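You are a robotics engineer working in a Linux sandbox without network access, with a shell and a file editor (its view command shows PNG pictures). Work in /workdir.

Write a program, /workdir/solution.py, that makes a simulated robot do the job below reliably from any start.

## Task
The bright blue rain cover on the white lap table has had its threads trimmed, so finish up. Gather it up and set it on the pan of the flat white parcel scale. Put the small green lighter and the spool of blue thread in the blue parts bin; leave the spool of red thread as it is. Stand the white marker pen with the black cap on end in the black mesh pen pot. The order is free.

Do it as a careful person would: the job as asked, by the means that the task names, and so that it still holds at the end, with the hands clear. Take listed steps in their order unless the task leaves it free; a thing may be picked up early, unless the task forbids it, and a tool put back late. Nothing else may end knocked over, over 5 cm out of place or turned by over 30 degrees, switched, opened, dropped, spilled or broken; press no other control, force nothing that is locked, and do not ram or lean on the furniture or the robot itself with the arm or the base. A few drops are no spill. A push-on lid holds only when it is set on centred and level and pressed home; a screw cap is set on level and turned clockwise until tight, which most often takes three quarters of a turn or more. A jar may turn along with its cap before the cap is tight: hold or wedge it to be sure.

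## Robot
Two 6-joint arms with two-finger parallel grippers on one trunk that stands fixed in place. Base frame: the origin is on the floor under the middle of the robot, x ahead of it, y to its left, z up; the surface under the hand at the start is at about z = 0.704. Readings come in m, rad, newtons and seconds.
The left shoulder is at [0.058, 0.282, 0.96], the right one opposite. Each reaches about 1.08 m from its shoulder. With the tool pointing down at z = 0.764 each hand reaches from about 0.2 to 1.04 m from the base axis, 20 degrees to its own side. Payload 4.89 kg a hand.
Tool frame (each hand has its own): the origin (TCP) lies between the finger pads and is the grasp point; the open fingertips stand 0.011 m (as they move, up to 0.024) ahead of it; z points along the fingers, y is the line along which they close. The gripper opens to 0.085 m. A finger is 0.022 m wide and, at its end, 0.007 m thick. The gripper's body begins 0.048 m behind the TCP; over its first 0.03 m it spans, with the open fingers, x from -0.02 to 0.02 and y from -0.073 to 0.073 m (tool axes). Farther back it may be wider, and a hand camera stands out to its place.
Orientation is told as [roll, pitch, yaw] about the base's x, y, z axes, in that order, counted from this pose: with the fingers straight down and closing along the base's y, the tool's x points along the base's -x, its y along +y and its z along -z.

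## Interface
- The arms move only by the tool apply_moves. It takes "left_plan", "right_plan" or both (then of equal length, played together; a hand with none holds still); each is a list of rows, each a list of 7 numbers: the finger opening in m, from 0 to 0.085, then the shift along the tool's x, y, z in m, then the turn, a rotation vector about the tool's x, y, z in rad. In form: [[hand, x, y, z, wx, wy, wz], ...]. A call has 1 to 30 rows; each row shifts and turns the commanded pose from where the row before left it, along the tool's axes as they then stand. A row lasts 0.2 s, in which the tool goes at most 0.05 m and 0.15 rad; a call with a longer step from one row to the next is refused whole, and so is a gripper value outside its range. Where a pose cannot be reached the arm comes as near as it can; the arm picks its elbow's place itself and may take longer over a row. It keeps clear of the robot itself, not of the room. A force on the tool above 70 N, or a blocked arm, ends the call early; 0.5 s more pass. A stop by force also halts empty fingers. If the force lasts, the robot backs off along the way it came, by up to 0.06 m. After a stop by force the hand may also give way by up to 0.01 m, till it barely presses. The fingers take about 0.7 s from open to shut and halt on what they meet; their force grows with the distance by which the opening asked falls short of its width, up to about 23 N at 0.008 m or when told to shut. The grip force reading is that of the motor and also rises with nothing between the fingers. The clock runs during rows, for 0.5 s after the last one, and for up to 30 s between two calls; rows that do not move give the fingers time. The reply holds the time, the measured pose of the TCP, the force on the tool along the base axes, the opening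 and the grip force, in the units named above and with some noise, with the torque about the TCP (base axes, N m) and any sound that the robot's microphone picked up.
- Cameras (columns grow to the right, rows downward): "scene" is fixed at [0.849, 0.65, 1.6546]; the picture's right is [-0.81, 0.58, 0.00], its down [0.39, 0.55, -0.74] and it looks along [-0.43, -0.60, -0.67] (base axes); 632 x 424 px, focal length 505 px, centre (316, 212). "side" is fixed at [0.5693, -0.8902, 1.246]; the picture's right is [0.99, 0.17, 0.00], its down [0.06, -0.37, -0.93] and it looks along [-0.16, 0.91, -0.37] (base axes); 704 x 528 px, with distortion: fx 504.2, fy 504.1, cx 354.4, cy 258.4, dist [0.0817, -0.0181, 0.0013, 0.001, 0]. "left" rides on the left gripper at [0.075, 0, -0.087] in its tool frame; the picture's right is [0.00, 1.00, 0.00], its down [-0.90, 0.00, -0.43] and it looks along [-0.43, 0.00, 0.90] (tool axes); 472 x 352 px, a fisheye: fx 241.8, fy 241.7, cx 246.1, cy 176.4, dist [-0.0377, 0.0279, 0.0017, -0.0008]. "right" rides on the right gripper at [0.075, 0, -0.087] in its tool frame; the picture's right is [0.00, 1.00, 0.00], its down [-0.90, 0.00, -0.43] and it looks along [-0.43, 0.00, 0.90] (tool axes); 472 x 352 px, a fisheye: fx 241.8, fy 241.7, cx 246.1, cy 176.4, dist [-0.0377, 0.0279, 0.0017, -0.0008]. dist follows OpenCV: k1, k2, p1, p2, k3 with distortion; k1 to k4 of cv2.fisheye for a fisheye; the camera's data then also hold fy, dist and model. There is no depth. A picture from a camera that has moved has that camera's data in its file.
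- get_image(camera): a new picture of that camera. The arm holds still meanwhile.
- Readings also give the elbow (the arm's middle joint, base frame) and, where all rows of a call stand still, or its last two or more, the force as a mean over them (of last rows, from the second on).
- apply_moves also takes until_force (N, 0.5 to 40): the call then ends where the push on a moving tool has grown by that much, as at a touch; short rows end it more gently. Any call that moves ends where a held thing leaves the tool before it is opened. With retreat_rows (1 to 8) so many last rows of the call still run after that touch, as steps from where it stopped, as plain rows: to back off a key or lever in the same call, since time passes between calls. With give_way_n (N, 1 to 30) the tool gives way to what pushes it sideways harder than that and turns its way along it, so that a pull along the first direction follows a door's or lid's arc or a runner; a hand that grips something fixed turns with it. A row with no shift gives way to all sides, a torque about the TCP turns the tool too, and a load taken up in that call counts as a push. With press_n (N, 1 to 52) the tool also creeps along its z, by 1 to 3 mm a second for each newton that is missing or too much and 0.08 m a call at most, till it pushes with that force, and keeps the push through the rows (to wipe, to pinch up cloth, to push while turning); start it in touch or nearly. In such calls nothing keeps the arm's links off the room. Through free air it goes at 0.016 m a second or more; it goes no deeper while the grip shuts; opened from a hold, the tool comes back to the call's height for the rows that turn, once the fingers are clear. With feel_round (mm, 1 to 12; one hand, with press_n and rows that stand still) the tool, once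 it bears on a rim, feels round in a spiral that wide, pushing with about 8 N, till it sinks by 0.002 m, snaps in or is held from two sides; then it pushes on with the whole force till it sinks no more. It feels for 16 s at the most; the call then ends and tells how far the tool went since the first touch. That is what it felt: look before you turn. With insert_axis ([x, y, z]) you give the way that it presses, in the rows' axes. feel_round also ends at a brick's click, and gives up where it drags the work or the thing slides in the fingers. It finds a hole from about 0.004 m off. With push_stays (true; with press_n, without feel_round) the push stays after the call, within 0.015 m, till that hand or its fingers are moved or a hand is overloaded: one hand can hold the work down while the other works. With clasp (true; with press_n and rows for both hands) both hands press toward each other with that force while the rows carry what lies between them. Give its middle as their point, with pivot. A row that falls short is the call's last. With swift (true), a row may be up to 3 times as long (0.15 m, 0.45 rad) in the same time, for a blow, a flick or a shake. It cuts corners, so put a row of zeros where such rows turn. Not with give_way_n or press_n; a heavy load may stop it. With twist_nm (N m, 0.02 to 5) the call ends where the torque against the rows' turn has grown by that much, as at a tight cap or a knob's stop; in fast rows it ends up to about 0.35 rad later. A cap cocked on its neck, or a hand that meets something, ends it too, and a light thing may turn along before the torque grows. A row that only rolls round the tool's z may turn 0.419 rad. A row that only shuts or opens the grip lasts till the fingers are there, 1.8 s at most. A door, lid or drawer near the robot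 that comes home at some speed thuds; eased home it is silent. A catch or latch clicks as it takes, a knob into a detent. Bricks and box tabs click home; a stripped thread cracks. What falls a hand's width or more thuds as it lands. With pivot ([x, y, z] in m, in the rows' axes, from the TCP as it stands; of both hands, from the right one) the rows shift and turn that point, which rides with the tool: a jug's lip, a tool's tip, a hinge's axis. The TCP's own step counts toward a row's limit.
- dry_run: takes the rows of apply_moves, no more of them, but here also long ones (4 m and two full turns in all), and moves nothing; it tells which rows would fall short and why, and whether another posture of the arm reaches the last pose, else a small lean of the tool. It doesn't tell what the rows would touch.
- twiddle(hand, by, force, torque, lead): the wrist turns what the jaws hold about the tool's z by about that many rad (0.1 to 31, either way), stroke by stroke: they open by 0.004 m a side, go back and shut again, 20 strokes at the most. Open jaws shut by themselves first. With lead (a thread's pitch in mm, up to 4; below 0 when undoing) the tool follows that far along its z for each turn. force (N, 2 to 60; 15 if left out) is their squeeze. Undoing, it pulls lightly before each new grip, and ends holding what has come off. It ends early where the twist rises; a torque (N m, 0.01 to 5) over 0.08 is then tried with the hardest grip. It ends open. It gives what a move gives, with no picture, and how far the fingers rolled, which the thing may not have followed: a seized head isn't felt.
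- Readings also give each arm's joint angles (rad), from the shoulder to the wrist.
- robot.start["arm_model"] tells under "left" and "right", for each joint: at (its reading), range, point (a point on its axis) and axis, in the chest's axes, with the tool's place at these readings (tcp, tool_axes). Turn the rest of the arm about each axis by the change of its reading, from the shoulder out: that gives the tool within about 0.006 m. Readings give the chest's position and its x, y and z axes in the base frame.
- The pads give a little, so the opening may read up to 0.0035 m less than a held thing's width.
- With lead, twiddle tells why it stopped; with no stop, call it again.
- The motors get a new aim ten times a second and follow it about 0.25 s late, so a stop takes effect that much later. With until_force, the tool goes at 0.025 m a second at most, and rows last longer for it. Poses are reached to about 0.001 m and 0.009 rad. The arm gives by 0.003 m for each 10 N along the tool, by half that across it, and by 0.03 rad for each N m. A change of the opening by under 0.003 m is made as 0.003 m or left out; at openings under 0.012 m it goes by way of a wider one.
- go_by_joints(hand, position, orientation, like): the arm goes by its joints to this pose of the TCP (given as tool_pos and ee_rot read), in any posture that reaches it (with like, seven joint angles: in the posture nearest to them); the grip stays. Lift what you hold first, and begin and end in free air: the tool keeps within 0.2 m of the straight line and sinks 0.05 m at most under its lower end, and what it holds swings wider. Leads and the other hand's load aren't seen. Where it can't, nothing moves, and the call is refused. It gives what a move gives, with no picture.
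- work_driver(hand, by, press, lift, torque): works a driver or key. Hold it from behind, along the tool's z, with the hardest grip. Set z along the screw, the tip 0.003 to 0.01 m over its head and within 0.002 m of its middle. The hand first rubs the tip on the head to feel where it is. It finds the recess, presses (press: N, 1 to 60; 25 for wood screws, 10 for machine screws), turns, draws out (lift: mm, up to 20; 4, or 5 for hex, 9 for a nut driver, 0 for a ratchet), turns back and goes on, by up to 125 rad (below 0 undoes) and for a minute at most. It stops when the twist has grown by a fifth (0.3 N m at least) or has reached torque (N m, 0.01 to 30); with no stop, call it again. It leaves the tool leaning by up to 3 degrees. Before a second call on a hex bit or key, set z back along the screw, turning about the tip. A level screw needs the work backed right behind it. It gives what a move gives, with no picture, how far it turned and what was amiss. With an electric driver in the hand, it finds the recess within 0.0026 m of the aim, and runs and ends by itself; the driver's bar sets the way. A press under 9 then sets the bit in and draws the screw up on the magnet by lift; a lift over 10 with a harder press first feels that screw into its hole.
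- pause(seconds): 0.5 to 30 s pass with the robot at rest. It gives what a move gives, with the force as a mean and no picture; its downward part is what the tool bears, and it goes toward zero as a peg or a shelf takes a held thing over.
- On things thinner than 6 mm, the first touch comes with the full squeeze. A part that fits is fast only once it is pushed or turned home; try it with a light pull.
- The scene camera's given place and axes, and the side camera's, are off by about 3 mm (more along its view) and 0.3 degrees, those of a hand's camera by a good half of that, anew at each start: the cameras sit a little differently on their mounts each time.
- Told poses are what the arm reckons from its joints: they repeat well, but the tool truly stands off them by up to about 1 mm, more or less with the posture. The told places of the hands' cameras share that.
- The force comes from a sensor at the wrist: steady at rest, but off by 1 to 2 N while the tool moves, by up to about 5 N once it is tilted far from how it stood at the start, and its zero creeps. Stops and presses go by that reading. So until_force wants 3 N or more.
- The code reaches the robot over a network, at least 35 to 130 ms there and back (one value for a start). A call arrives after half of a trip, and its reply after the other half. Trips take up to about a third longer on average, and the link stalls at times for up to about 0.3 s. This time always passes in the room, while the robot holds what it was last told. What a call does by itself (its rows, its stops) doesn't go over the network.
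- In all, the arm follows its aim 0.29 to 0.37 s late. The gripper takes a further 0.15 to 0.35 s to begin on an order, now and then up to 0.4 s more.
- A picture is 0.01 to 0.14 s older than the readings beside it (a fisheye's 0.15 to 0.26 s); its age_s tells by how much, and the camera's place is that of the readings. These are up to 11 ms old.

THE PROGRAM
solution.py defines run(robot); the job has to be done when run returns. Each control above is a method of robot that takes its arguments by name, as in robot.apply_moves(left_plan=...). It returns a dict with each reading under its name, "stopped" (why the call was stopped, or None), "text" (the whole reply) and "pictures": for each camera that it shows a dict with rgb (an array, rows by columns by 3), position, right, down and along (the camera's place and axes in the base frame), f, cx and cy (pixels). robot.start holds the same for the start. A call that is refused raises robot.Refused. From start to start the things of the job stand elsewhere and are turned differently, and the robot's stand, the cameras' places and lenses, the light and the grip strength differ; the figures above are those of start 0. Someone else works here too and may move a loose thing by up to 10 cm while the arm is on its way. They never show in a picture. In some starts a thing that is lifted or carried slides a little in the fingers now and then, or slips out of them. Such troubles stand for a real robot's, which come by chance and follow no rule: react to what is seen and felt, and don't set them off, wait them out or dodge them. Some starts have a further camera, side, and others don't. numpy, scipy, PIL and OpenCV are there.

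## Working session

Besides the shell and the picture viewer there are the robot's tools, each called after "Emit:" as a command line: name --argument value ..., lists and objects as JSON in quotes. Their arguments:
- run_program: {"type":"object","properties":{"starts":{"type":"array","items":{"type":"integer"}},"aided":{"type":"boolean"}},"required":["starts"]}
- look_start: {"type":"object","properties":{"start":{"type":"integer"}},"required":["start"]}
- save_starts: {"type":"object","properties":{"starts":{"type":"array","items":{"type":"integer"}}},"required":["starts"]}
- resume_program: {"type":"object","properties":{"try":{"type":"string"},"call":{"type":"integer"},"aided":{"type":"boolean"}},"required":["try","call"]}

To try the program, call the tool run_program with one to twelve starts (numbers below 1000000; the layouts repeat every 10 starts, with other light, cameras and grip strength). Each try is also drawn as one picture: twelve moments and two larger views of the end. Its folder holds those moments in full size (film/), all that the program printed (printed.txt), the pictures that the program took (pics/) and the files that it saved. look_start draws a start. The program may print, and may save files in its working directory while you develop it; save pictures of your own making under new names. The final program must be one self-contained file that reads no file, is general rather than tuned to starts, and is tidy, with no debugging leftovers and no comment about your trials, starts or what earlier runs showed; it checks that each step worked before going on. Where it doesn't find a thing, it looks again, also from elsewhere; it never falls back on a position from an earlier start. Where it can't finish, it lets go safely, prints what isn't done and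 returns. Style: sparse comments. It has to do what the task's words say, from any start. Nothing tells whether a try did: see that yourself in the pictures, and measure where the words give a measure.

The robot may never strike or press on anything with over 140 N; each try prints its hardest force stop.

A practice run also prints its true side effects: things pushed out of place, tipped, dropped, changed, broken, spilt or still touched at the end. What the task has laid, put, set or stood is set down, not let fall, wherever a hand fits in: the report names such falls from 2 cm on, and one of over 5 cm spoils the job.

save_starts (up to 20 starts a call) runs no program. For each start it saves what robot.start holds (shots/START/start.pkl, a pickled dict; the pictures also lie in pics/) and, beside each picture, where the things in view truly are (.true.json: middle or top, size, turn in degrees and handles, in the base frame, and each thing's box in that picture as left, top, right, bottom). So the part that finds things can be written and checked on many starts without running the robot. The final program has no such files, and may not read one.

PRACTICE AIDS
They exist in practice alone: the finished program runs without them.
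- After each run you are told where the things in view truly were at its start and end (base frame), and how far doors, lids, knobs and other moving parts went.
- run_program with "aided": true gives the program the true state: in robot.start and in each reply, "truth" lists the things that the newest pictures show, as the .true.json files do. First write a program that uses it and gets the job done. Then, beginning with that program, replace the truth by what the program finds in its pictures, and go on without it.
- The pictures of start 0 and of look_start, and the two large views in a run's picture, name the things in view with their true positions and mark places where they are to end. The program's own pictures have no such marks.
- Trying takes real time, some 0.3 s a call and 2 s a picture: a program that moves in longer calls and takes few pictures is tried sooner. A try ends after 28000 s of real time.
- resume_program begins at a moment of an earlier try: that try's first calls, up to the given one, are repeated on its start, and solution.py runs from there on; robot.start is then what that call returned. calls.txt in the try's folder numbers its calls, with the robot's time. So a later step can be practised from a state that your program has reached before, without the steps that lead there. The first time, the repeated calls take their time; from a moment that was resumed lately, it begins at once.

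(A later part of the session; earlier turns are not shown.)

```bash
cd /workdir; cat src/4_job.py
```

```text
# ---------------------------------------------------------------- the job

# Where each hand takes pictures of the bench, as (x, y to its own side, z, lean); it rests at the last.
SURVEY = [(0.3, 0.14, 1.2, 0), (0.27, 0.16, 1.33, 0.2), (0.28, 0.38, 1.33, 0.2), (0.32, 0.36, 1.24, 0),
          (0.3, 0.6, 1.33, 0.25), (0.42, 0.55, 1.24, 0), (0.48, 0.58, 1.34, -0.2), (0.45, 0.33, 1.32, -0.15),
          (0.52, 0.33, 1.2, 0), (0.42, 0.14, 1.36, 0), (0.55, 0.13, 1.26, 0.1), (0.64, 0.18, 1.34, 0.35),
          (0.72, 0.25, 1.27, 0.25), (0.62, 0.38, 1.36, 0.3), (0.6, 0.52, 1.32, 0.15)]
BODIES = {
    "lighter": [(x, y, 0.006, 0.006) for x in np.linspace(-0.04, 0.04, 5) for y in (-0.006, 0.006)],
    "spool": [(0, 0, z, SPOOL_RADIUS) for z in (0.014, 0.029)],
    "lying spool": [(x, 0, SPOOL_RADIUS, SPOOL_RADIUS) for x in (-0.008, 0.008)],
    "marker": [(x, 0, PEN_RADIUS, PEN_RADIUS) for x in np.linspace(-1, 1, 9) * (PEN_HALF - PEN_RADIUS)],
}
HANGING_COVER = np.array([(0, 0, -0.07, 0.08), (0, 0, -0.13, 0.07)])
HOVER, OVER_BIN, OVER_POT = 0.09, 0.15, 0.125
READY, RELEASE, TWIRL = 0.05, 0.016, 2.5


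def options(*ranges):
    return np.array(list(product(*ranges)), float).T


def lookout(arm, x, y, z, lean):
    return np.array([x, y * SIDE[arm.name], z]), attitude(0.0, lean)


class Job:
    def __init__(self, robot):
        self.robot = robot
        self.arms = [Arm(robot, name) for name in HANDS]
        self.room, self.views, self.guesses, self.setbacks = None, [], {}, 0
        self.taken, self.taken_from, self.cover, self.in_bin = None, None, None, {}

    # ------------------------------------------------------------ getting about

    def cost(self, arm, position, axes, opening, ignore=(), load=None, margin=0.02):
        """How awkward and how near to things poses are; from 100 on they are of no use."""
        slack = arm.posture(position, axes)[0]
        points, radii = arm.balls(position, axes, opening, load)
        near, tall = self.room.thing_gap(points, radii, ignore), self.room.clutter_gap(points, radii)
        low = (points[..., 2] - radii - self.room.floor)[..., radii > 0.015].min(-1)
        front = (points[..., 0] - radii)[..., FOREARM_END:].min(-1)
        return (100 * (slack < 0.12) + 10 * ramp(slack, 0.3, 0.1) + ramp(slack, 0.8, 0.3) + 6 * ramp(front, 0.18, 0.1)
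                + 100 * (np.minimum(near, low) < 0.001) + 20 * ramp(np.minimum(near, low), margin, 0) ** 2
                + 30 * ramp(tall, 0.03 + margin, -0.02) ** 2)

    def descent_cost(self, arm, position, axes, opening, height, ignore=(), load=None):
        return np.max([self.cost(arm, position + z * UP, axes, opening, ignore, load)
                       for z in np.linspace(0, height, int(height / 0.02) + 2)], 0)

    def route(self, arm, start, goal):
        """The poses to go through: straight if that is clear, else over the top."""
        routes = [[goal]]
        for z in np.arange(max(start[0][2], goal[0][2]), 1.32, 0.03):
            over = [(arm.within_reach(at_height(p, z), axes), axes) for p, axes in (start, goal)]
            routes.append([pose for pose, end in zip(over, (start, goal))
                           if np.linalg.norm(pose[0] - end[0]) > 0.005] + [goal])

        def price(route):
            total = 0.0
            for a, b in zip([start] + route, route):
                positions, axes = arm.between(a, b, np.linspace(0, 1, 21))
                length = np.linalg.norm(b[0] - a[0]) + 0.1 * Rotation.from_matrix(a[1].T @ b[1]).magnitude()
                tips = positions[:, None] + np.vstack([(0, 0, 0.03, 0), arm.load])[:, :3] @ np.swapaxes(axes, 1, 2)
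                scraping = 100 * ramp(tips[..., 2].min(1) - self.room.floor, 0.04, 0.01)
                total += 0.1 + length * (1 + (self.cost(arm, positions, axes, arm.opening, margin=0.04) + scraping).mean())
            return total

        return sorted(routes, key=price)

    def travel(self, arm, position, axes):
        self.make_way_for(arm)
        routes = self.route(arm, arm.pose, (position, axes))
        for route in routes[:6]:
            if arm.can_follow(route, arm.order):
                for pose in route:
                    arm.move(*pose)
                return
        raise Trouble(f"the {arm.name} hand finds no way")

    def parking(self, arm):
        return lookout(arm, *SURVEY[-1])

    def make_way_for(self, arm):
        for other in self.arms:
            if other is not arm:
                self.park(other)

    def park(self, arm):
        if np.linalg.norm(arm.pose[0] - self.parking(arm)[0]) > 0.02:
            for pose in self.route(arm, arm.pose, self.parking(arm))[0]:
                arm.move(*pose)

    def nearest_arm(self, point):
        return min(self.arms, key=lambda arm: apart(point, arm.base)
                   - 0.1 * (np.linalg.norm(arm.pose[0] - self.parking(arm)[0]) > 0.02))

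    # ------------------------------------------------------------ looking

    def move_both(self, goals):
        count = max(len(arm.eased_rows(goal)) for arm, goal in zip(self.arms, goals))
        rows = [arm.eased_rows(goal, at_least=count) for arm, goal in zip(self.arms, goals)]
        for i in range(0, count, 30):
            reply = self.robot.apply_moves(left_plan=rows[0][i:i + 30].tolist(), right_plan=rows[1][i:i + 30].tolist())
            for arm in self.arms:
                arm.reply = reply
            if reply["stopped"]:
                raise Trouble(reply["stopped"])

    def survey(self):
        """Pictures of the whole bench from high up, and from them the likely places of all things."""
        for arm in self.arms:
            arm.order = OPEN
            if self.room:
                self.park(arm)
        self.move_both([(at_height(arm.pose[0], max(arm.pose[0][2], 1.15)), arm.pose[1]) for arm in self.arms])
        self.views = []
        for stop in SURVEY:
            self.move_both([lookout(arm, *stop) for arm in self.arms])
            self.views += [arm.picture() for arm in self.arms]
        self.room = self.room or Room(self.views)
        for name in FINDERS:
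            self.guesses[name] = find(name, self.views, AREA, self.room.floor, 0.12)
            if self.guesses[name] and name not in self.in_bin:
                self.note(name, self.guesses[name][0])

    def fixed_views(self):
        return [View(self.robot.get_image(camera=name)["pictures"][name])
                for name in self.robot.start["pictures"] if name not in HANDS]

    def look(self, arm, target, distance, swing=0.0, lean=0.25):
        """A picture of a point from a free place, past any load, turned by about swing from the arm's own heading."""
        turned, leaning, aside = options(np.radians(np.arange(-140, 141, 20)), lean + np.arange(-0.3, 0.7, 0.1),
                                         (-0.35, 0.35) if len(arm.load) else (0,))
        axes = attitude(arm.facing(target) + turned, leaning)
        sight = np.array([-0.24, 0, 0.97]) + np.outer(aside, [0, 1, 0])
        position = target - np.einsum("nij,nj->ni", axes, distance * sight + CAMERA)
        cost = (self.cost(arm, position, axes, arm.order, margin=0.04) + np.abs(turned - swing)
                + 4 * np.abs(leaning - lean) + 6 * ramp(lean - leaning, 0.1, 0.3))
        if len(arm.load):
            cost += 8 * ramp(self.room.overhang(position + axes @ arm.load[:, :3].mean(0)), -0.08, 0.08)
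        for i in np.argsort(cost)[:5]:
            try:
                self.travel(arm, position[i], axes[i])
                return arm.picture()
            except Trouble:
                if len(arm.load) and not self.holds(arm):
                    raise
        raise Trouble(f"the {arm.name} hand finds no place to look from")

    def note(self, name, thing):
        self.room.things[name] = thing
        if name == "bin":
            for content, (local, yaw, kind) in self.in_bin.items():
                self.room.things[content] = Thing(kind, thing.world(local), thing.yaw + yaw)

    def spot(self, name, views, near, slack=0.0):
        """Finds a thing again in new pictures, near a place."""
        area = around(near, 0.3 if name in ("bin", "scale") else 0.19)
        found = find(name, views, area, self.room.floor, slack)
        if not found:
            return None
        scale = self.room.things.get("scale")
        if scale and name in BODIES and (np.abs(scale.local(found[0].foot)[:2]) < SCALE_HALF).all():
            found = find(name, views, area, self.room.floor + SCALE_HIGH, slack) or found
        self.note(name, found[0])
        return found[0]

    def locate(self, name, arm=None):
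        """Looks closely at a thing where it was last seen, then from elsewhere, then everywhere."""
        for again in (False, True):
            if again:
                if any(len(a.load) or len(a.hanging) for a in self.arms):
                    break
                self.survey()
            known = [self.room.things[name]] if name in self.room.things else []
            places = known + [g for g in self.guesses.get(name, []) if all(apart(g.foot, k.foot) > 0.1 for k in known)]
            for place in places[:2]:
                views, looker = [], arm or self.nearest_arm(place.foot)
                distance = 0.4 if name in ("bin", "scale") else 0.3
                for more, swing in zip((0, 0.08, 0.08), np.roll((0, 1.0, -1.0), self.setbacks)):
                    views.append(self.look(looker, place.foot + 0.03 * UP, distance + more, swing,
                                           0.0 if name in ("bin", "scale", "pot") else 0.25))
                    thing = self.spot(name, views[-1:], place.foot) or self.spot(name, views, place.foot, 0.1 * (len(views) > 2))
                    if thing:
                        self.refresh(views[-1], thing.foot, name)
                        return thing
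        raise Trouble(f"the {name} was not found")

    def refresh(self, view, place, but):
        """Brings the neighbours of a place up to date, as any of them may have been moved."""
        for name, thing in list(self.room.things.items()):
            if name != but and name not in self.in_bin and thing.kind in ("bin", "pot", "spool", "lighter", "marker"):
                corners = thing.world([(x, y, 0.05) for x in (-0.08, 0.08) for y in (-0.08, 0.08)])
                if apart(thing.foot, place) < 0.3 and np.isfinite(view.read("light", corners)).all():
                    self.spot(name, [view], thing.foot, -0.1)

    # ------------------------------------------------------------ taking and leaving

    def holds(self, arm):
        if len(arm.hanging):
            view = arm.picture()
            beyond = arm.pose[0] + grid([(0, 0.04), (-0.04, 0.04)], 0.05, 0.005).reshape(-1, 3) @ arm.pose[1].T
            return arm.opening > 0.0006 and np.nan_to_num(view.read("vivid", beyond)).mean() > 0.15
        return len(arm.load) > 0 and arm.opening > 0.008

    def approach(self, name, plan, height):
        """Brings a hand over the pose that plan(thing) gives, till a last look shows the thing where it was."""
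        steady = False
        for _ in range(4):
            thing = self.room.things[name]
            arm, position, axes = plan(thing)
            self.travel(arm, position + height * UP, axes)
            seen = refit([arm.picture()], thing)
            if (seen.score > FINDERS[name][1] and apart(seen.foot, thing.foot) < 0.01
                    and abs(wrap(seen.yaw - thing.yaw)) < 0.08):
                return arm, position, axes, seen
            if steady:
                return arm, position, axes, thing
            steady = apart(self.locate(name, arm).foot, thing.foot) < 0.008
        raise Trouble(f"the {name} does not stay where it was seen")

    def pick(self, name, plan):
        """Takes a thing from the bench by the grasp that plan(thing) gives."""
        self.locate(name)
        for arm in self.arms:
            arm.order = READY
        arm, position, axes, seen = self.approach(name, plan, HOVER)
        thing = self.room.things[name]
        position, axes = seen.world(thing.local(position)), turn(UP * (seen.yaw - thing.yaw)) @ axes
        arm.move(position + 0.05 * UP, axes)
        touched = arm.feel(position - 0.012 * UP, axes)
        if touched:
            if arm.pose[0][2] > position[2] + 0.009:
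                raise Trouble(f"the fingers came down on something at the {name}")
            seen.foot[2] += arm.pose[0][2] - position[2]
            position = at_height(position, arm.pose[0][2])
        clear = 0.009 if seen.kind == "spool" else 0.0015
        arm.move(position + (tcp_height(axes, 0.022) - tcp_height(axes, READY) + clear) * UP, axes)
        if not 0.008 < arm.fingers(0.0) < 0.034:
            arm.fingers(READY)
            raise Trouble(f"the fingers missed the {name}")
        body = np.array(BODIES[seen.kind])
        middle_of_grip = (seen.world(body[:, :3]) - arm.pose[0]) @ arm.pose[1]
        arm.load = np.column_stack([middle_of_grip - [0, middle_of_grip[:, 1].mean(), 0], body[:, 3]])
        self.taken, self.taken_from, self.guesses[name] = name, arm.pose, [seen]
        del self.room.things[name]
        self.in_bin.pop(name, None)
        arm.move(arm.pose[0] + HOVER * UP)
        if not self.holds(arm):
            raise Trouble(f"the {name} slipped out")
        return arm, seen.kind

    def let_go(self, arm, opening):
        arm.fingers(opening)
        arm.load = arm.hanging = NOTHING

    def recover(self):
        """Sets down what is still held where it was taken, and brings the hands up."""
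        for arm in self.arms:
            if self.holds(arm):
                position, axes = self.taken_from
                arm.move(arm.within_reach(at_height(arm.pose[0], max(arm.pose[0][2], self.room.floor + 0.24)), arm.pose[1]))
                self.travel(arm, arm.within_reach(position + (0.2 if len(arm.hanging) else HOVER) * UP, axes), axes)
                arm.feel(position + (0.02 if len(arm.hanging) else -0.01) * UP, axes)
                self.let_go(arm, READY)
            elif len(arm.load):
                self.guesses[self.taken].insert(0, Thing(self.taken, at_height(arm.pose[0], self.room.floor)))
            arm.load = arm.hanging = NOTHING
            if arm.pose[0][2] < 1.1:
                arm.move(arm.within_reach(arm.pose[0] + 0.12 * UP, arm.pose[1]))
            arm.order = READY

    def first_workable(self, choices, opening, poses):
        """Of (cost, arm, ...) the cheapest whose poses the robot agrees to."""
        for cost, arm, *rest in sorted(choices, key=lambda choice: choice[0])[:25]:
            if cost < 100:
                self.make_way_for(arm)
                way = poses(*rest)
                if arm.can_follow(self.route(arm, arm.pose, way[0])[0] + way[1:], opening):
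                    return arm, *rest
        raise Trouble("there is no room for the hand")

    # ------------------------------------------------------------ lighter and spool

    def plan_grasp(self, name, thing):
        if thing.kind == "spool":
            turned, along, pitch, roll = options(np.radians(np.arange(0, 360, 15)), [0], [-0.3, -0.15, 0, 0.15, 0.3], [-0.15, 0, 0.15])
            skew = 0
        else:
            shifts = (-0.02, 0, 0.02) if thing.kind == "lighter" else (0,)
            flip, skew, along, pitch, roll = options((0, np.pi), (-0.3, 0, 0.3), shifts, [-0.4, -0.2, 0, 0.2, 0.4], [-0.15, 0, 0.15])
            turned = flip + skew
        yaw = thing.yaw + turned
        axes = attitude(yaw, np.hypot(pitch, roll), yaw + np.arctan2(roll, pitch))
        position = thing.foot + np.outer(along, heading(thing.yaw)) + np.outer(tcp_height(axes, READY), UP)
        position -= 0.015 * axes[..., 2] * [1, 1, 0]
        liking = 5 * np.abs(pitch + 0.25) + 20 * np.abs(roll) + 15 * np.abs(skew) + 50 * np.abs(along)
        choices = []
        for arm in self.arms:
            cost = self.descent_cost(arm, position, axes, READY, HOVER, [name]) + liking
            cost += 0.3 * np.abs(wrap(yaw - arm.facing(position))) + 3 * apart(self.room.things["bin"].foot, arm.base)
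            cost += self.bin_places(arm, np.array([(0, 0, 0.012, 0.012)]), 0.028, -UP)[2].min()
            choices += [(cost[i], arm, position[i], axes[i]) for i in range(len(cost))]
        return self.first_workable(choices, READY, lambda p, a: [(p + HOVER * UP, a), (p, a)])

    def bin_places(self, arm, load, width, upright):
        """Poses that put a load on the bin's floor, about as it stood, with most room for the hand, and their costs."""
        box = self.room.things["bin"]
        x, y, yaw, lean, toward = options(np.arange(-0.06, 0.061, 0.02), np.arange(-0.02, 0.021, 0.01),
                                          box.yaw + np.radians(np.arange(0, 360, 15)), np.arange(-0.45, 0.46, 0.15),
                                          arm.facing(box.foot) + np.array([0, np.pi / 2]))
        axes = attitude(yaw, lean, toward)
        balls = load[:, :3] @ np.swapaxes(axes, 1, 2)
        height = np.maximum((load[:, 3] - balls[..., 2]).max(1), tcp_height(axes, width))
        position = box.world(np.column_stack([x, y, BIN_FLOOR + height])) - balls.mean(1) * [1, 1, 0]
        liking = (10 * np.arccos(np.clip((axes @ upright)[:, 2], -1, 1)) + 0.3 * np.abs(wrap(yaw - arm.facing(position)))
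                  + 20 * np.abs(np.abs(x) - 0.04) + 20 * np.abs(y))
        best = np.argsort(self.cost(arm, position, axes, width + RELEASE, load=load) + liking)[:200]
        position, axes = position[best], axes[best]
        return position, axes, self.descent_cost(arm, position, axes, width + RELEASE, OVER_BIN, load=load) + liking[best]

    def put_in_bin(self, name):
        def plan(_):
            places = self.bin_places(arm, arm.load, arm.opening, self.taken_from[1][2])
            return self.first_workable([(cost, arm, p, a) for p, a, cost in zip(*places)], arm.order,
                                       lambda p, a: [(p + OVER_BIN * UP, a), (p, a)])

        self.locate("bin")
        arm, kind = self.pick(name, partial(self.plan_grasp, name))
        for _ in range(3):
            _, position, axes, _ = self.approach("bin", plan, OVER_BIN)
            if not self.holds(arm):
                raise Trouble(f"the {name} slipped out")
            arm.feel(position - 0.02 * UP, axes)
            if arm.pose[0][2] < position[2] + 0.015:
                break
            arm.move(position + OVER_BIN * UP, axes)
            self.locate("bin", arm)
        else:
            raise Trouble("the hand does not get into the bin")
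        box = self.room.things["bin"]
        centre = arm.pose[0] + arm.pose[1] @ arm.load[:, :3].mean(0)
        self.in_bin[name] = box.local(at_height(centre, box.foot[2] + BIN_FLOOR)), bearing(axes[:, 0]) - box.yaw, kind
        self.note("bin", box)
        self.let_go(arm, arm.opening + RELEASE)
        arm.move(position + OVER_BIN * UP, axes)

    def is_in_bin(self, name):
        box = self.room.things.get("bin") or self.locate("bin")
        arm = self.nearest_arm(box.foot)
        for swing in (0, 1.2, -1.2):
            view = self.look(arm, box.foot + 0.03 * UP, 0.38, swing, -0.1)
            box = self.spot("bin", [view], box.foot) or self.locate("bin")
            if lies_in_bin(name, view, box):
                self.in_bin.setdefault(name, (np.array([0.0, 0.0, BIN_FLOOR]), 0.0, name))
                return True
        self.in_bin.pop(name, None)
        return False

    # ------------------------------------------------------------ marker

    def pot_places(self, arm, load):
        """Poses that stand a held marker on the pot's bottom, and their costs."""
        pot = self.room.things["pot"]
        low, high = sorted((load[0, :3], load[-1, :3]), key=np.linalg.norm, reverse=True)
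        along = (high - low) / np.linalg.norm(high - low)
        yaw, askew = options(np.radians(np.arange(0, 360, 15)), (0, 0.15))
        pitch = np.arctan2(-along[0], -along[2])
        axes = attitude(yaw, pitch - np.sign(pitch) * askew)
        standing = axes @ along
        position = pot.foot + (POT_FLOOR + PEN_RADIUS) * UP - axes @ low - 0.05 * standing * [1, 1, 0]
        cost = np.max([self.cost(arm, position + z * UP, axes, 0.035, ["marker", "pot"], NOTHING) for z in (0, 0.06, OVER_POT)], 0)
        return position, axes, cost + 10 * askew + 0.5 * np.abs(wrap(yaw - arm.facing(position)))

    def plan_marker(self, pen):
        """A slanting grasp near one end, so that less than a quarter turn stands the marker up."""
        end, slant, skew = options((0, np.pi), (-0.8, -0.65, -0.5, -0.35, -0.2, 0.2, 0.35, 0.5, 0.65), (0, -0.3, 0.3))
        axes = attitude(pen.yaw + end + np.pi * (slant > 0) + skew, slant)
        position = (pen.foot + 0.045 * heading(pen.yaw + end) - 0.013 * axes[..., 2] * [1, 1, 0]
                    + np.outer(tcp_height(axes, READY), UP))
        liking = 1.5 * (end > 0) + 4 * np.abs(np.abs(slant) - 0.6) + 25 * np.abs(skew)
        choices, body = [], np.array(BODIES["marker"])
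        for arm in self.arms:
            cost = self.descent_cost(arm, position, axes, READY, HOVER, ["marker"]) + liking + 3 * apart(pen.foot, arm.base)
            for i in np.flatnonzero(cost < 100):
                load = np.column_stack([(pen.world(body[:, :3]) - position[i] - 0.003 * UP) @ axes[i], body[:, 3]])
                places = sorted(zip(*self.pot_places(arm, load)), key=lambda place: place[2])[:3]
                choices += [(cost[i] + more, arm, position[i], axes[i], q, b) for q, b, more in places]
        return self.first_workable(choices, READY, lambda p, a, q, b: [
            (p + HOVER * UP, a), (p, a), (p + 0.22 * UP, a), (q + OVER_POT * UP, b), (q, b)])[:3]

    def stand_marker(self):
        self.locate("pot")
        arm, _ = self.pick("marker", self.plan_marker)
        for _ in range(3):
            pot = self.locate("pot", arm)
            choices = [(cost, arm, p, a) for p, a, cost in zip(*self.pot_places(arm, arm.load))]
            _, position, axes = self.first_workable(choices, arm.order, lambda p, a: [(p + OVER_POT * UP, a), (p, a)])
            self.travel(arm, position + OVER_POT * UP, axes)
            if not self.holds(arm):
                raise Trouble("the marker slipped out")
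            arm.feel(position - 0.02 * UP, axes, 3.0)
            if arm.pose[0][2] < position[2] + 0.04:
                break
            arm.move(position + OVER_POT * UP, axes)
        else:
            raise Trouble("the marker does not get into the pot")
        self.let_go(arm, arm.opening + 0.02)
        self.room.things["marker"] = Thing("standing marker", pot.foot)
        arm.move(arm.pose[0] + 0.09 * UP)

    def marker_stands(self):
        pot = self.room.things.get("pot") or self.locate("pot")
        arm, views = self.nearest_arm(pot.foot), []
        for swing in (-0.7, 0.7, 0):
            views.append(self.look(arm, pot.foot + 0.05 * UP, 0.3, swing, 0.15))
            if len(views) > 1:
                pot = self.spot("pot", views, pot.foot, 0.1) or self.locate("pot")
                if any(stands_in_pot(pair, pot) for pair in combinations(views, 2)):
                    self.room.things["marker"] = Thing("standing marker", pot.foot)
                    return True
        return False

    # ------------------------------------------------------------ cover

    def find_cover(self, views):
        """The cover's patch: on the lap table at first, later at any height near its last place."""
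        if self.cover is None:
            patches = cover_patches(views, AREA, self.room.shelf + 0.012)
            patches = [p for p in patches if (np.linalg.norm(self.room.table - p.mean(0), axis=1) < 0.2).sum() > 100]
        else:
            heights = np.arange(self.room.floor + 0.02, self.room.shelf + 0.04, 0.02) if len(views) > 1 else [self.cover[2]]
            patches = [p for z in heights for p in cover_patches(views, around(self.cover, 0.4), z)
                       if apart(p.mean(0), self.cover) < 0.3]
        if not patches:
            return None
        patch = max(patches, key=len)
        self.cover = patch.mean(0)
        return patch

    def plan_pinch(self, patch):
        """The fingers close along the cover's length, which folds its ends together."""
        centre, pan = patch.mean(0), self.room.things["scale"].foot
        width = np.linalg.eigh(np.cov(patch[:, :2].T))[1][:, 0]
        yaw, lean = options(np.radians(np.arange(0, 360, 10)), np.arange(-0.8, 0.61, 0.1))
        axes = attitude(yaw, lean)
        position = centre - 0.012 * UP + np.outer(tcp_height(axes, OPEN), UP) - 0.02 * axes[..., 2] * [1, 1, 0]
        choices = []
        for arm in self.arms:
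            cost = self.cost(arm, position - 0.07 * axes[..., 2] + 0.02 * UP, axes, OPEN, ["cover", "scale"])
            cost += 100 * (arm.posture(position, axes)[0] < 0.3) + 0.3 * np.abs(wrap(yaw - arm.facing(centre)))
            cost += 5 * np.abs(lean) + 8 * np.sin(yaw - bearing(width)) ** 2 + apart(pan, arm.base)
            choices += [(cost[i], arm, position[i], axes[i]) for i in range(len(cost))]
        return self.first_workable(choices, OPEN, lambda p, a: [(p - 0.15 * a[:, 2], a), (p, a)])

    def pinch_cover(self):
        """Pinches the cover in its middle, so that it hangs together in a bunch."""
        patch = self.find_cover(self.views) if self.cover is None else None
        for again in range(4):
            if patch is None:
                self.survey()
                patch = self.find_cover(self.views)
                if patch is None:
                    raise Trouble("the cover was not found")
            arm, position, axes = self.plan_pinch(patch)
            arm.order = OPEN
            self.travel(arm, position - 0.15 * axes[:, 2], axes)
            was, patch = patch.mean(0), self.find_cover([arm.picture()])
            if patch is not None and apart(patch.mean(0), was) < 0.025:
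                break
        else:
            raise Trouble("the cover does not stay where it was seen")
        arm.move(position - 0.05 * axes[:, 2], axes)
        arm.feel(at_height(position, max(position[2] - 0.07, self.room.floor)), axes)
        arm.move(arm.pose[0] + (tcp_height(axes, 0.0) - tcp_height(axes, OPEN) - 0.004) * UP)
        arm.fingers(0.0)
        self.taken_from, arm.hanging = arm.pose, HANGING_COVER
        self.room.things.pop("cover", None)
        arm.move(arm.within_reach(arm.pose[0] + 0.23 * UP, axes))
        if not self.holds(arm):
            raise Trouble("the fingers missed the cover")
        return arm

    def pan(self):
        return self.room.things["scale"].world([PAN_SHIFT, 0, SCALE_HIGH])

    def weigh_cover(self):
        """Lowers the hanging cover on to the pan with a twirl, which draws its folds in."""
        if "cover" not in self.room.things:
            self.locate("scale")
        arm = self.pinch_cover()
        other = self.arms[arm is self.arms[0]]
        try:
            for _ in range(3):
                pan = self.pan()
                yaw = arm.facing(pan)
                self.travel(arm, pan + 0.24 * UP, attitude(yaw - TWIRL / 2))
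                self.spot("scale", [other.picture()] + self.fixed_views(), pan)
                if apart(self.pan(), pan) < 0.02:
                    break
            if not self.holds(arm):
                raise Trouble("the cover slipped out")
            arm.move(pan + 0.12 * UP)
            arm.move(pan + 0.05 * UP, attitude(yaw + TWIRL / 2))
        finally:
            self.cover = at_height(arm.pose[0], self.room.floor + 0.04)
        self.let_go(arm, 0.045)
        arm.move(pan + 0.2 * UP)
        self.room.things["cover"] = Thing("heap", at_height(pan, self.room.floor))

    def cover_on_pan(self):
        if self.cover is None or "scale" not in self.room.things:
            return False
        arm = self.nearest_arm(self.pan())
        views = [self.look(arm, self.pan(), 0.38, swing, 0.0) for swing in (-0.8, 0.8)]
        patches = cover_patches(views, around(self.pan(), 0.25), self.pan()[2] + 0.025)
        if not patches:
            return False
        patch = max(patches, key=len)
        over = (np.abs(self.room.things["scale"].local(patch)[:, :2]) < SCALE_HALF).all(1).mean()
        print('DEV cover', apart(patch.mean(0), self.pan()), over, len(patch))
        return apart(patch.mean(0), self.pan()) < 0.025 and over > 0.88

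    # ------------------------------------------------------------ all of it

    def attempt(self, step):
        """Tells whether a step or a check went through; after a trouble the hands retreat."""
        try:
            return step() in (None, True)
        except (Trouble, self.robot.Refused) as trouble:
            print(f"Retreating: {trouble}")
            self.setbacks += 1
        try:
            self.recover()
        except (Trouble, self.robot.Refused) as trouble:
            print(f"Could not retreat: {trouble}")
        return False

    def work(self):
        steps = {
            "lighter in the bin": (partial(self.put_in_bin, "lighter"), partial(self.is_in_bin, "lighter")),
            "blue spool in the bin": (partial(self.put_in_bin, "spool"), partial(self.is_in_bin, "spool")),
            "marker in the pen pot": (self.stand_marker, self.marker_stands),
            "rain cover on the scale": (self.weigh_cover, self.cover_on_pan),
        }
        left = list(steps)
        if not any(self.attempt(self.survey) for _ in range(3)):
            return left
        for again in range(3):
            for name in list(left):
                do, check = (partial(self.attempt, step) for step in steps[name])
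                if (again and check()) or any(do() and check() for _ in range(3)):
                    left.remove(name)
        for arm in self.arms:
            self.attempt(partial(self.park, arm))
        return left


def run(robot):
    left = Job(robot).work()
    print("Not done: " + ", ".join(left) if left else "All done.")
```

```bash
cd /workdir; cat dev/rep.sh dev/tr.sh; dev/rep.sh 012 2>&1 | cut -c1-220 | head -120
```

```text
#!/bin/bash
for d in /workdir/runs/$1*; do echo "== $(basename $d) $(tail -1 $d/trace.txt)"; grep -h 'Retreat\|Could not\|left the\|False\|INHAND' $d/trace.txt | sed 's/; the commanded[^[]*/ /;s/stop: stopped in//' | cut -c1-130 | uniq -c | head -${2:-10}; done
#!/bin/bash
# tr.sh run_glob [from] [to] : short trace
grep -v 'refresh:\|dry:\|changed by as much' /workdir/runs/$1/trace.txt | sed -e 's#/put_in_bin:#/B:#;s#/stand_marker#/M#;s#/weigh_cover#/C#;s#/first_workable#/fw#;s#/pick:[a-z]*#/pk#;s#/approach:#/ap:#;s#/locate:[a-z]*#/loc#;s#/spot:[a-z]*##;s#, #,#g' | cut -c1-170 | sed -n "${2:-1},${3:-999}p"
== 012_start120 All done.
== 012_start121 All done.
      1    [142] INHAND marker pen [-0.038 -0.001  0.042] -> [-0.037 -0.002  0.046] /stand_marker
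== 012_start122 All done.
      1    [102] t=180.8  row 28 (right hand): the held thing left the tool [0.3326, 0.3076, 0.7628] [-0.2, 0.3, 0.1] 0.0
      1 Retreating: the spool slipped out
== 012_start123 All done.
      1    [99] t=165.8  row 25 (right hand): the held thing left the tool [0.3751, 0.3914, 0.7756] [-0.8, 0.1, 0.5] 0.0
      1 Retreating: the spool slipped out
      1 Retreating: the right hand did not arrive: out of reach
      1 Could not retreat: the right hand did not arrive: out of reach
      1 Retreating: there is no room for the hand
      1    [197] t=324.4  row 10 (left hand): the held thing left the tool [0.4066, -0.3815, 0.9193] [0.3, 0.6, 0.0] 0.0
      1 Retreating: the left hand did not arrive: stopped in row 10 (left hand): the held thing left the tool 
== 012_start124 All done.
== 012_start125 All done.
== 012_start126 All done.
      1 Retreating: the fingers missed the spool
== 012_start127 All done.
      1    [65] INHAND thread lighter [ 0.005 -0.001  0.024] -> [ 0.004 -0.     0.027] lighter/approach:bin
      1 Retreating: the fingers missed the marker
      1    [139] t=212.5  row 14 (right hand): the held thing left the tool [0.4034, -0.1157, 0.8711] [-1.4, 1.5, 0.0] 0.0
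      1 Retreating: the right hand did not arrive: stopped in row 14 (right hand): the held thing left the tool 
== 012_start128 All done.
== 012_start129 All done.
```

```bash
cd /workdir; cat src/0_head.py src/1_see.py
```

```text
"""Tidy the bench: lighter and blue spool into the bin, marker into the pot, cover onto the scale."""
from dataclasses import dataclass
from functools import partial
from itertools import combinations, product

import cv2
import numpy as np
from scipy import ndimage, optimize
from scipy.spatial import ConvexHull
from scipy.spatial.transform import Rotation

HANDS = ("left", "right")
SIDE = {"left": 1, "right": -1}
UP = np.array([0.0, 0.0, 1.0])
TOOL_DOWN = np.diag([-1.0, 1.0, -1.0])
CAMERA = np.array([0.075, 0.0, -0.087])
OPEN = 0.085
SURFACE = 0.704
TRUNK = 0.27
FOREARM_END = 8
NOTHING = np.zeros((0, 4))
AREA = ((0.15, 1.2), (-0.85, 0.85))

# Sizes of the things, in metres.
BIN_HALF, BIN_HIGH, BIN_LIP, BIN_FLOOR = (0.116, 0.0725), 0.124, 0.065, 0.007
POT_RADIUS, POT_HIGH, POT_FLOOR = 0.039, 0.098, 0.007
PEN_HALF, PEN_RADIUS = 0.0675, 0.009
SPOOL_RADIUS, SPOOL_HIGH = 0.014, 0.043
SCALE_HALF, SCALE_HIGH, PAN_SHIFT = (0.11, 0.085), 0.018, 0.018


class Trouble(Exception):
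    """A step did not work."""


def heading(yaw):
    return np.stack([np.cos(yaw), np.sin(yaw), np.zeros_like(yaw, dtype=float)], -1)


def bearing(v):
    return np.arctan2(v[..., 1], v[..., 0])


def wrap(angle):
    return (angle + np.pi) % (2 * np.pi) - np.pi


def turn(rotvec):
    return Rotation.from_rotvec(rotvec).as_matrix()


def ramp(value, low, high):
    return np.clip((value - low) / (high - low), 0, 1)


def apart(a, b):
    return float(np.hypot(a[0] - b[0], a[1] - b[1]))


def at_height(point, z):
    return np.array([point[0], point[1], z])


@dataclass
class Thing:
    """Where a thing is: the middle of its foot and the heading of its long axis."""
    kind: str
    foot: np.ndarray
    yaw: float = 0.0
    score: float = 0.0

    def world(self, local):
        return self.foot + np.asarray(local) @ turn(UP * self.yaw).T

    def local(self, points):
        return (np.asarray(points) - self.foot) @ turn(UP * self.yaw)


# ---------------------------------------------------------------- pictures

def balanced(rgb):
    """The picture without its colour cast, judged from its nearly grey pixels."""
    rgb = rgb.astype(np.float32)
    some = rgb[::4, ::4].reshape(-1, 3)
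    some = some[(some.mean(1) > 50) & (some.max(1) < 245)] + 1
    tint, cast = np.log(some / some.mean(1, keepdims=True)), np.zeros(3)
    for spread in (0.25, 0.12, 0.06):
        grey = tint[np.abs(tint - cast).max(1) < spread]
        if len(grey) > 200:
            cast = np.median(grey, 0)
    return rgb / np.exp(cast).astype(np.float32)


class View:
    """A picture as colour layers that can be read at points of the room; NaN where nothing is seen."""

    def __init__(self, pic, opening=OPEN, held=NOTHING):
        self.pic, self.eye = pic, np.asarray(pic["position"], float)
        self.axes = np.array([pic["right"], pic["down"], pic["along"]], float)
        self.fisheye = pic.get("model") == "fisheye"
        rgb = balanced(pic["rgb"])
        r, g, b = np.moveaxis(cv2.GaussianBlur(rgb, (0, 0), 0.6), -1, 0)
        depth, vivid = (b - g) / (b + 10), ramp((b - np.maximum(r, g)) / (b + 10), 0.52, 0.62)
        self.layers = {
            "colour": np.log(rgb + 12),
            "light": np.log(rgb.mean(2) + 15),
            "vivid": vivid,
            "blue": ramp(depth, 0.2, 0.32) * ramp((g - r) / (b + 10), -0.03, 0.04) * (1 - vivid),
            "bluish": ramp(depth, 0.12, 0.2) * ramp((g - r) / (b + 10), -0.06, 0) * (1 - vivid),
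            "green": ramp((g - np.maximum(r, b)) / (g + 10), 0.08, 0.3),
            "pale": ramp(np.ptp([r, g, b], axis=0) / (g + 10), 0.3, 0.18),
            "red": ramp((r - np.maximum(g, b)) / (r + 10), 0.2, 0.45),
        }
        if self.fisheye:
            v, u = np.indices(r.shape)
            u, v = np.abs(u - pic["cx"]) / pic["f"], (v - pic["cy"]) / pic["f"]
            between, beside = (u < (opening / 2 - 0.004) / 0.135) & (v < 0.48), (u > 0.25 + 3.7 * opening) & (v < 0.28)
            hidden = (~((v < 0.07 + 0.6 * opening) | between | beside) | (np.hypot(u, v) > 1.0)).astype(np.uint8)
            for ball in held:
                size = 1.4 * pic["f"] * ball[3] / np.linalg.norm(ball[:3] - self.eye)
                cv2.circle(hidden, self.pixel(ball[:3]).astype(int).tolist(), int(size) + 3, 1, -1)
            for layer in self.layers.values():
                layer[hidden > 0] = np.nan

    def pixel(self, points):
        x, y, z = np.moveaxis(((points - self.eye) @ self.axes.T).astype(np.float32), -1, 0)
        k = [float(c) for c in self.pic.get("dist", np.zeros(5))]
        if self.fisheye:
            r = np.hypot(x, y) + 1e-9
            t = np.arctan2(r, z)
            s = t * t
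            gain = t * (1 + s * (k[0] + s * (k[1] + s * (k[2] + s * k[3])))) / r
            u, v = x * gain, y * gain
        else:
            x, y = x / np.maximum(z, 1e-3), y / np.maximum(z, 1e-3)
            s = np.minimum(x * x + y * y, 1.5)
            gain = 1 + s * (k[0] + s * (k[1] + s * k[4]))
            u = x * gain + 2 * k[2] * x * y + k[3] * (s + 2 * x * x)
            v = y * gain + k[2] * (s + 2 * y * y) + 2 * k[3] * x * y
        return np.stack([self.pic["cx"] - 0.5 + self.pic["f"] * u,
                         self.pic["cy"] - 0.5 + self.pic.get("fy", self.pic["f"]) * v], -1).astype(np.float32)

    def read(self, layer, points):
        uv = self.pixel(points)
        flat = uv.ndim < 3
        values = cv2.remap(self.layers[layer], uv.reshape(1, -1, 2) if flat else uv, None, cv2.INTER_LINEAR,
                           borderMode=cv2.BORDER_CONSTANT, borderValue=(np.nan,) * 3)
        return values[0] if flat else values


def grid(area, z, step):
    x, y = np.meshgrid(*(np.arange(low, high, step) for low, high in area), indexing="ij")
    return np.stack([x, y, np.full_like(x, z)], -1)


def around(point, radius):
    return (point[0] - radius, point[0] + radius), (point[1] - radius, point[1] + radius)


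def middle(stack):
    """Median over the first axis of what is not NaN; zero where all is."""
    stack = np.sort(stack, 0)
    count = np.isfinite(stack).sum(0)[None]
    low, high = (np.take_along_axis(stack, np.maximum(i, 0), 0)[0] for i in ((count - 1) // 2, count // 2))
    return np.nan_to_num((low + high) / 2)


def smooth(image, size):
    seen = np.isfinite(image)
    blurred = cv2.blur(np.nan_to_num(image), (size, size)) / (cv2.blur(seen.astype(np.float32), (size, size)) + 1e-6)
    return np.where(seen, blurred, np.nan).astype(np.float32)


def plan_view(views, layer, points):
    """What the views agree on in a level plane."""
    maps = [view.read(layer, points) for view in views]
    if layer == "light":
        size = int(0.35 / (points[1, 0, 0] - points[0, 0, 0]))
        maps = [m - smooth(m, size) for m in maps]
    return middle(np.array(maps))


def peaks(score, points, count, spacing):
    """The best separate places of a score map, as (index, point, score)."""
    score, found = score.copy(), []
    for _ in range(count):
        i = np.unravel_index(score.argmax(), score.shape)
        found.append((i, points[i], float(score[i])))
        score[np.linalg.norm(points - points[i], axis=-1) < spacing] = -np.inf
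    return found


def polish(score, thing, size):
    """The thing at the nearby pose that has the best score."""
    def moved(d):
        return Thing(thing.kind, thing.foot + [d[0], d[1], 0], thing.yaw + d[2] / size)

    best = optimize.minimize(lambda d: -score(moved(d)), np.zeros(3), method="Nelder-Mead",
                             options={"initial_simplex": np.vstack([np.zeros(3), 0.06 * size * np.eye(3)]),
                                      "xatol": 1e-4, "fatol": 1e-3, "maxfev": 200})
    thing = moved(best.x)
    thing.score = -float(best.fun)
    return thing


# ---------------------------------------------------------------- things

def slab(x, y, x0, x1, half, round_by=0.0):
    """Signed distance to a rectangle with rounded corners."""
    dx, dy = np.abs(x - (x0 + x1) / 2) - (x1 - x0) / 2 + round_by, np.abs(y) - half + round_by
    return np.hypot(np.maximum(dx, 0), np.maximum(dy, 0)) + np.minimum(np.maximum(dx, dy), 0) - round_by


@dataclass
class Pattern:
    """How a thing looks from above: patches (x0, x1, y, half width, rounding, value) on one layer."""
    layer: str
    height: float
    half: tuple
    patches: list
    step: float
    turns: np.ndarray
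    faint: float = 0.1
    bulge: float = 0.0

    def paint(self, x, y, soft):
        image = np.zeros(x.shape)
        for x0, x1, y0, half, round_by, value in self.patches:
            image += (value - image) * ramp(slab(x, y - y0, x0, x1, half, round_by), soft, -soft)
        return image

    def scan(self, image, yaw):
        """Correlation with a plan view at every place, for one heading."""
        n = int(np.hypot(*self.half) / self.step) + 1
        x, y, _ = np.moveaxis(grid([(-n, n + 1)] * 2, 0, 1) * self.step @ turn(UP * yaw), -1, 0)
        window = (np.abs(x) < self.half[0]) & (np.abs(y) < self.half[1])
        model = self.paint(x, y, self.step)
        model = (model - model[window].mean()) / model[window].std()
        weight = window / window.sum()
        spread = cv2.filter2D(image ** 2, -1, weight) - cv2.filter2D(image, -1, weight) ** 2
        return cv2.filter2D(image, -1, weight * model) / np.sqrt(np.maximum(spread, 0) + self.faint ** 2)

    def fit(self, views, thing):
        local = grid([(-h, h) for h in self.half], self.height, self.step / 2).reshape(-1, 3)
        model = self.paint(local[:, 0], local[:, 1], 0.0015)

        def score(pose):
            scores = []
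            for view in views:
                facing = pose.local(view.eye) * [0, 1, 1]
                values = view.read(self.layer, pose.world(local + self.bulge * facing / np.linalg.norm(facing)))
                seen = np.isfinite(values)
                if seen.mean() > 0.8:
                    a, b = values[seen] - values[seen].mean(), model[seen] - model[seen].mean()
                    scores.append((a * b).mean() / b.std() / np.hypot(a.std(), self.faint))
            return np.mean(sorted(scores)[len(scores) // 3:]) if scores else 0.0

        thing = polish(score, thing, self.half[0])
        thing.yaw *= len(self.turns) > 1
        return thing


HALF_TURN, FULL_TURN = np.radians(np.arange(0, 180, 7.5)), np.radians(np.arange(0, 360, 7.5))
PATTERNS = {
    "lighter": Pattern("green", 0.01, (0.047, 0.026), [(-0.033, 0.033, 0, 0.012, 0, 1)], 0.003, HALF_TURN),
    "marker": Pattern("light", PEN_RADIUS, (0.075, 0.018),
                      [(-0.0675, 0.0675, 0, 0.009, 0, -0.9), (-0.0595, 0.02, 0, 0.0085, 0, 1)], 0.0025, FULL_TURN,
                      faint=0.15, bulge=0.007),
    "scale": Pattern("light", SCALE_HIGH, (0.128, 0.103),
                     [(-0.11, 0.11, 0, 0.085, 0.02, 1), (-0.099, -0.074, 0, 0.03, 0, 0.2),
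                      (-0.095, -0.077, -0.055, 0.009, 0.009, -1)], 0.005, FULL_TURN),
    "spool": Pattern("light", SPOOL_HIGH, (0.019, 0.019),
                     [(-0.014, 0.014, 0, 0.014, 0.014, 1), (-0.0035, 0.0035, 0, 0.0035, 0.0035, -0.5)], 0.002, [0.0]),
    "lying spool": Pattern("blue", SPOOL_RADIUS, (0.03, 0.025), [(-0.018, 0.018, 0, 0.0125, 0, 1)], 0.002, HALF_TURN),
    "bin": Pattern("blue", BIN_HIGH / 2, (0.16, 0.12), [(-0.116, 0.116, 0, 0.075, 0, 1)], 0.008, HALF_TURN),
}


def find_pattern(kind, views, area, floor, count=3):
    pattern = PATTERNS[kind]
    points = grid(area, floor + pattern.height, pattern.step)
    image = plan_view(views, pattern.layer, points)
    scores = np.array([pattern.scan(image, yaw) for yaw in pattern.turns])
    return [Thing(kind, at_height(point, floor), float(pattern.turns[scores[:, i, j].argmax()]), score)
            for (i, j), point, score in peaks(scores.max(0), points, count, pattern.half[0])]


def find_flat(kind, views, area, floor):
    return [PATTERNS[kind].fit(views, thing) for thing in find_pattern(kind, views, area, floor)]


def bin_outline(view, thing):
    """The bin's walls and floor, drawn into a view."""
    (l, w), h = BIN_HALF, BIN_HIGH
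    faces = [[(-l, s * w, 0), (l, s * w, 0), (l, s * w, h), (-l, s * w, h)] for s in (-1, 1)]
    faces += [[(x, -w, 0), (x, w, 0), (x, w, top), (x, -w, top)] for x, top in ((-l, h), (l, BIN_LIP))]
    faces += [[(l, s * w, 0), (l, s * (w - 0.009), 0), (l, s * (w - 0.009), h), (l, s * w, h)] for s in (-1, 1)]
    faces += [[(-l, -w, 0), (l, -w, 0), (l, w, 0), (-l, w, 0)]]
    faces = np.array(faces)
    edges = np.linspace(faces, np.roll(faces, -1, 1), 6, endpoint=False, axis=2).reshape(len(faces), -1, 3)
    rows, columns = view.layers["blue"].shape
    image = np.zeros((2 * rows, 2 * columns), np.uint8)
    for polygon in np.clip(view.pixel(thing.world(edges)), -1500, 1500):
        cv2.fillPoly(image, [np.round(16 * (2 * polygon + 0.5)).astype(np.int32)], 255, shift=4)
    return cv2.resize(image, (columns, rows), interpolation=cv2.INTER_AREA).astype(np.float32) / 255


def fit_bin(views, guess, turned=0.0):
    masks = []
    for view in views:
        blue = view.layers["bluish"]
        near = (cv2.dilate(bin_outline(view, guess), np.ones((31, 31))) > 0) & np.isfinite(blue)
        solid = ndimage.binary_erosion(ndimage.binary_fill_holes(view.layers["blue"] > 0.5))
        if near.sum() > 1500:
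            masks.append((view, near, np.maximum(blue, solid)[near]))

    def overlap(pose):
        pairs = [(bin_outline(view, pose)[near], blue) for view, near, blue in masks]
        return np.mean([(a * b).sum() / (np.maximum(a, b).sum() + 1) for a, b in pairs]) if pairs else 0.0

    return polish(overlap, Thing("bin", guess.foot, guess.yaw + turned), 0.12)


def find_bin(views, area, floor):
    guess = find_pattern("bin", views, area, floor, 1)[0]
    return [fit_bin(views, guess, i * np.pi / 2) for i in range(4)]


def roundness(image, radius, step):
    """How well the edges of a plan view follow a circle about each place."""
    gx, gy = np.gradient(cv2.GaussianBlur(image, (0, 0), 0.7))
    along, across, energy = (cv2.GaussianBlur(np.nan_to_num(part), (0, 0), 0.9)
                             for part in (gx * gx - gy * gy, 2 * gx * gy, gx * gx + gy * gy))
    n = int(radius / step) + 4
    x, y = np.indices((2 * n + 1,) * 2) - n
    ring, angle = ramp(np.abs(np.hypot(x, y) - radius / step), 1.5, 0.5), 2 * np.arctan2(y, x)
    ring /= ring.sum()
    return (cv2.filter2D(along / (energy + 4e-4), -1, ring * np.cos(angle))
            + cv2.filter2D(across / (energy + 4e-4), -1, ring * np.sin(angle)))


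def find_pot(views, area, floor):
    """The pot shows as two equal circles, the rim right over the bottom."""
    step, marks = 0.002, []
    for height in (POT_HIGH - 0.001, POT_FLOOR):
        points, total, count = grid(area, floor + height, step), 0.0, 0.0
        for view in views:
            image = view.read("light", points)
            total = total + roundness(image, POT_RADIUS - 0.001, step)
            count = count + cv2.blur(np.isfinite(image).astype(np.float32), (41, 41))
        marks.append(np.maximum(total, 0) / np.maximum(count, min(2, len(views))))
    score = np.sqrt(marks[0] * (marks[0] + 2 * ndimage.maximum_filter(marks[1], 3)) / 3)
    return [Thing("pot", at_height(point, floor), 0.0, value) for _, point, value in peaks(score, points, 3, 0.05)]


def thread_spots(colour, views, area, floor):
    """Small spots of a thread's colour that stay put from view to view."""
    points = grid(area, floor + SPOOL_RADIUS, 0.003)
    total, weight = 0.0, 0.5
    for view in views:
        image = view.read(colour, points)
        ray = points - view.eye
        slant = ramp(np.hypot(ray[..., 0], ray[..., 1]) / np.abs(ray[..., 2]), 0.2, 0.6)
        spot = np.nan_to_num(smooth(image, 4) - 1.5 * smooth(image, 25))
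        total = total + np.maximum(spot, -0.2)
        weight = weight + np.isfinite(image) * np.maximum(slant, spot)
    return [point for _, point, _ in peaks(total / weight, points, 5, 0.05)]


def level(views, layer, thing, local):
    """The usual value of a layer on some points of a thing."""
    return float(middle(np.array([view.read(layer, thing.world(local)) for view in views]).ravel()))


def find_spool(colour, views, area, floor):
    """A standing spool is a white disc over coloured thread; a fallen one is thread between white ends."""
    spots, found = thread_spots(colour, views, area, floor), []
    tops = find_pattern("spool", views, area, floor)
    tops += [find_pattern("spool", views, around(spot, 0.03), floor, 1)[0] for spot in spots]
    for top in tops:
        spool, shown = PATTERNS["spool"].fit(views, top), []
        for view in views:
            front = spool.foot + 0.012 * heading(bearing(view.eye - spool.foot))
            side = view.read(colour, front + np.outer(np.arange(0.004, 0.036, 0.003), UP))
            if np.isfinite(side).all():
                shown.append(np.sort(side)[-4:].mean())
        spool.score *= ramp(max(shown, default=0), 0.1, 0.4)
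        found.append(spool)
    for spot in spots if colour == "blue" else ():
        spool = PATTERNS["lying spool"].fit(views, find_pattern("lying spool", views, around(spot, 0.04), floor, 1)[0])
        thread = level(views, "light", spool, [(x, 0, 0.024) for x in (-0.01, 0, 0.01)])
        ends = [max(level(views, "light", spool, [(end * x, y, 0.024) for y in (-0.005, 0, 0.005)])
                    for x in (0.018, 0.02, 0.022)) for end in (-1, 1)]
        spool.score *= 0.9 * ramp(min(ends) - thread, 0.1, 0.4)
        found.append(spool)
    return found


def prove_marker(views, pen):
    """A white barrel, lighter than what lies on both sides, between a black tail and a long, glossy cap."""
    def light(x0, x1, y=0.0):
        return level(views, "light", pen, [(x, y, PEN_RADIUS) for x in np.linspace(x0, x1, 9)])

    def streaks(x0, x1):
        across = np.array([light(x0, x1, y) for y in np.linspace(-0.016, 0.016, 17)])
        return np.ptp(across - np.linspace(across[0], across[-1], 17))

    barrel, cap = light(-0.052, 0.013), min(light(0.027, 0.06, y) for y in (-0.005, 0, 0.005))
    tail = min(light(x, x) for x in np.arange(-0.072, -0.057, 0.002))
    sides = max(light(-0.052, 0.013, y) for y in (-0.016, 0.016))
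    proof = min(ramp(barrel - cap, 0.3, 0.6), ramp(barrel - tail, 0.1, 0.35), ramp(barrel - sides, 0.04, 0.2))
    pen.score *= (0.6 + 0.4 * proof * (tail > 0)) * (0.82 + 0.18 * ramp(streaks(0.032, 0.06) - streaks(-0.1, -0.072), -0.3, 0.3))
    return pen


def find_marker(views, area, floor):
    """Each barrel is tried with the cap at either end, and counts for less where that stays in doubt."""
    found = []
    for pen in find_pattern("marker", views, area, floor, 5):
        ways = pen, Thing("marker", pen.world([-0.04, 0, 0]), pen.yaw + np.pi)
        worse, pen = sorted((prove_marker(views, PATTERNS["marker"].fit(views, way)) for way in ways), key=lambda t: t.score)
        pen.score = min(pen.score, 0.51 + 1.5 * (pen.score - worse.score))
        found.append(pen)
    return found


def cover_patches(views, area, z):
    """The cover-blue patches that the views agree on in a level plane, each as its points."""
    points = grid(area, z, 0.005)
    maps = np.array([view.read("vivid", points) for view in views])
    share = np.nansum(maps, 0) / np.maximum(np.isfinite(maps).sum(0), min(3, len(views)))
    blue = ndimage.binary_fill_holes(ndimage.binary_closing(share > 0.55, iterations=3))
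    labels, count = ndimage.label(ndimage.binary_opening(blue, iterations=2))
    return [patch for patch in (points[labels == i + 1] for i in range(count)) if len(patch) > 150]


def lies_in_bin(name, view, box):
    """Whether the green of the lighter or the white of a spool shows on the bin's floor."""
    points = box.world(grid([(0.012 - h, h - 0.012) for h in BIN_HALF], BIN_FLOOR + 0.015, 0.002))
    share = (BIN_HIGH - BIN_FLOOR - 0.015) / (view.eye[2] - points[..., 2:])
    in_sight = (np.abs(box.local(points + share * (view.eye - points))[..., :2]) < np.array(BIN_HALF) - 0.004).all(-1)
    if name == "lighter":
        shown = view.read("green", points) > 0.4
    else:
        light = view.read("light", points)
        shown = (view.read("pale", points) > 0.5) & (light > middle(light.ravel()) + 0.35)
    return (shown & in_sight).sum() * 0.002 ** 2 > (4e-4 if name == "lighter" else 6e-5)


def stands_in_pot(views, pot):
    """Whether a white barrel rises from the pot's bottom, the same in all views."""
    spots = grid([(-0.032, 0.033)] * 2, 0, 0.004).reshape(-1, 3)
    spots = spots[np.linalg.norm(spots, axis=1) < 0.032]
    feet, tops = np.repeat(spots, len(spots), 0) + POT_FLOOR * UP, np.tile(spots, (len(spots), 1)) + POT_HIGH * UP
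    lines = pot.world(np.linspace(feet, tops, 11, axis=1)[:, 2:]).reshape(len(spots), -1, 3)
    worst = np.inf
    for view in views:
        across = np.cross(lines - view.eye, np.repeat(tops - feet, 9, 0).reshape(lines.shape))
        across *= 0.014 / (np.linalg.norm(across, axis=-1, keepdims=True) + 1e-9)
        ridge = view.read("light", lines) - np.maximum(*(view.read("light", lines + s * across) for s in (-1, 1)))
        worst = np.minimum(worst, np.nan_to_num(ridge).reshape(-1, 9))
    return np.sort(worst, 1)[:, -5:].mean(1).max() > 0.2


FINDERS = {
    "scale": (partial(find_flat, "scale"), 0.65),
    "bin": (find_bin, 0.75),
    "pot": (find_pot, 0.48),
    "lighter": (partial(find_flat, "lighter"), 0.74),
    "spool": (partial(find_spool, "blue"), 0.55),
    "red spool": (partial(find_spool, "red"), 0.45),
    "marker": (find_marker, 0.62),
}


def refit(views, thing):
    return fit_bin(views, thing) if thing.kind == "bin" else PATTERNS[thing.kind].fit(views, thing)


def find(name, views, area, floor, slack=0.0):
    """The likely places of a thing, best first."""
    finder, enough = FINDERS[name]
    return sorted((t for t in finder(views, area, floor) if t.score >= enough - slack), key=lambda t: -t.score)
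```

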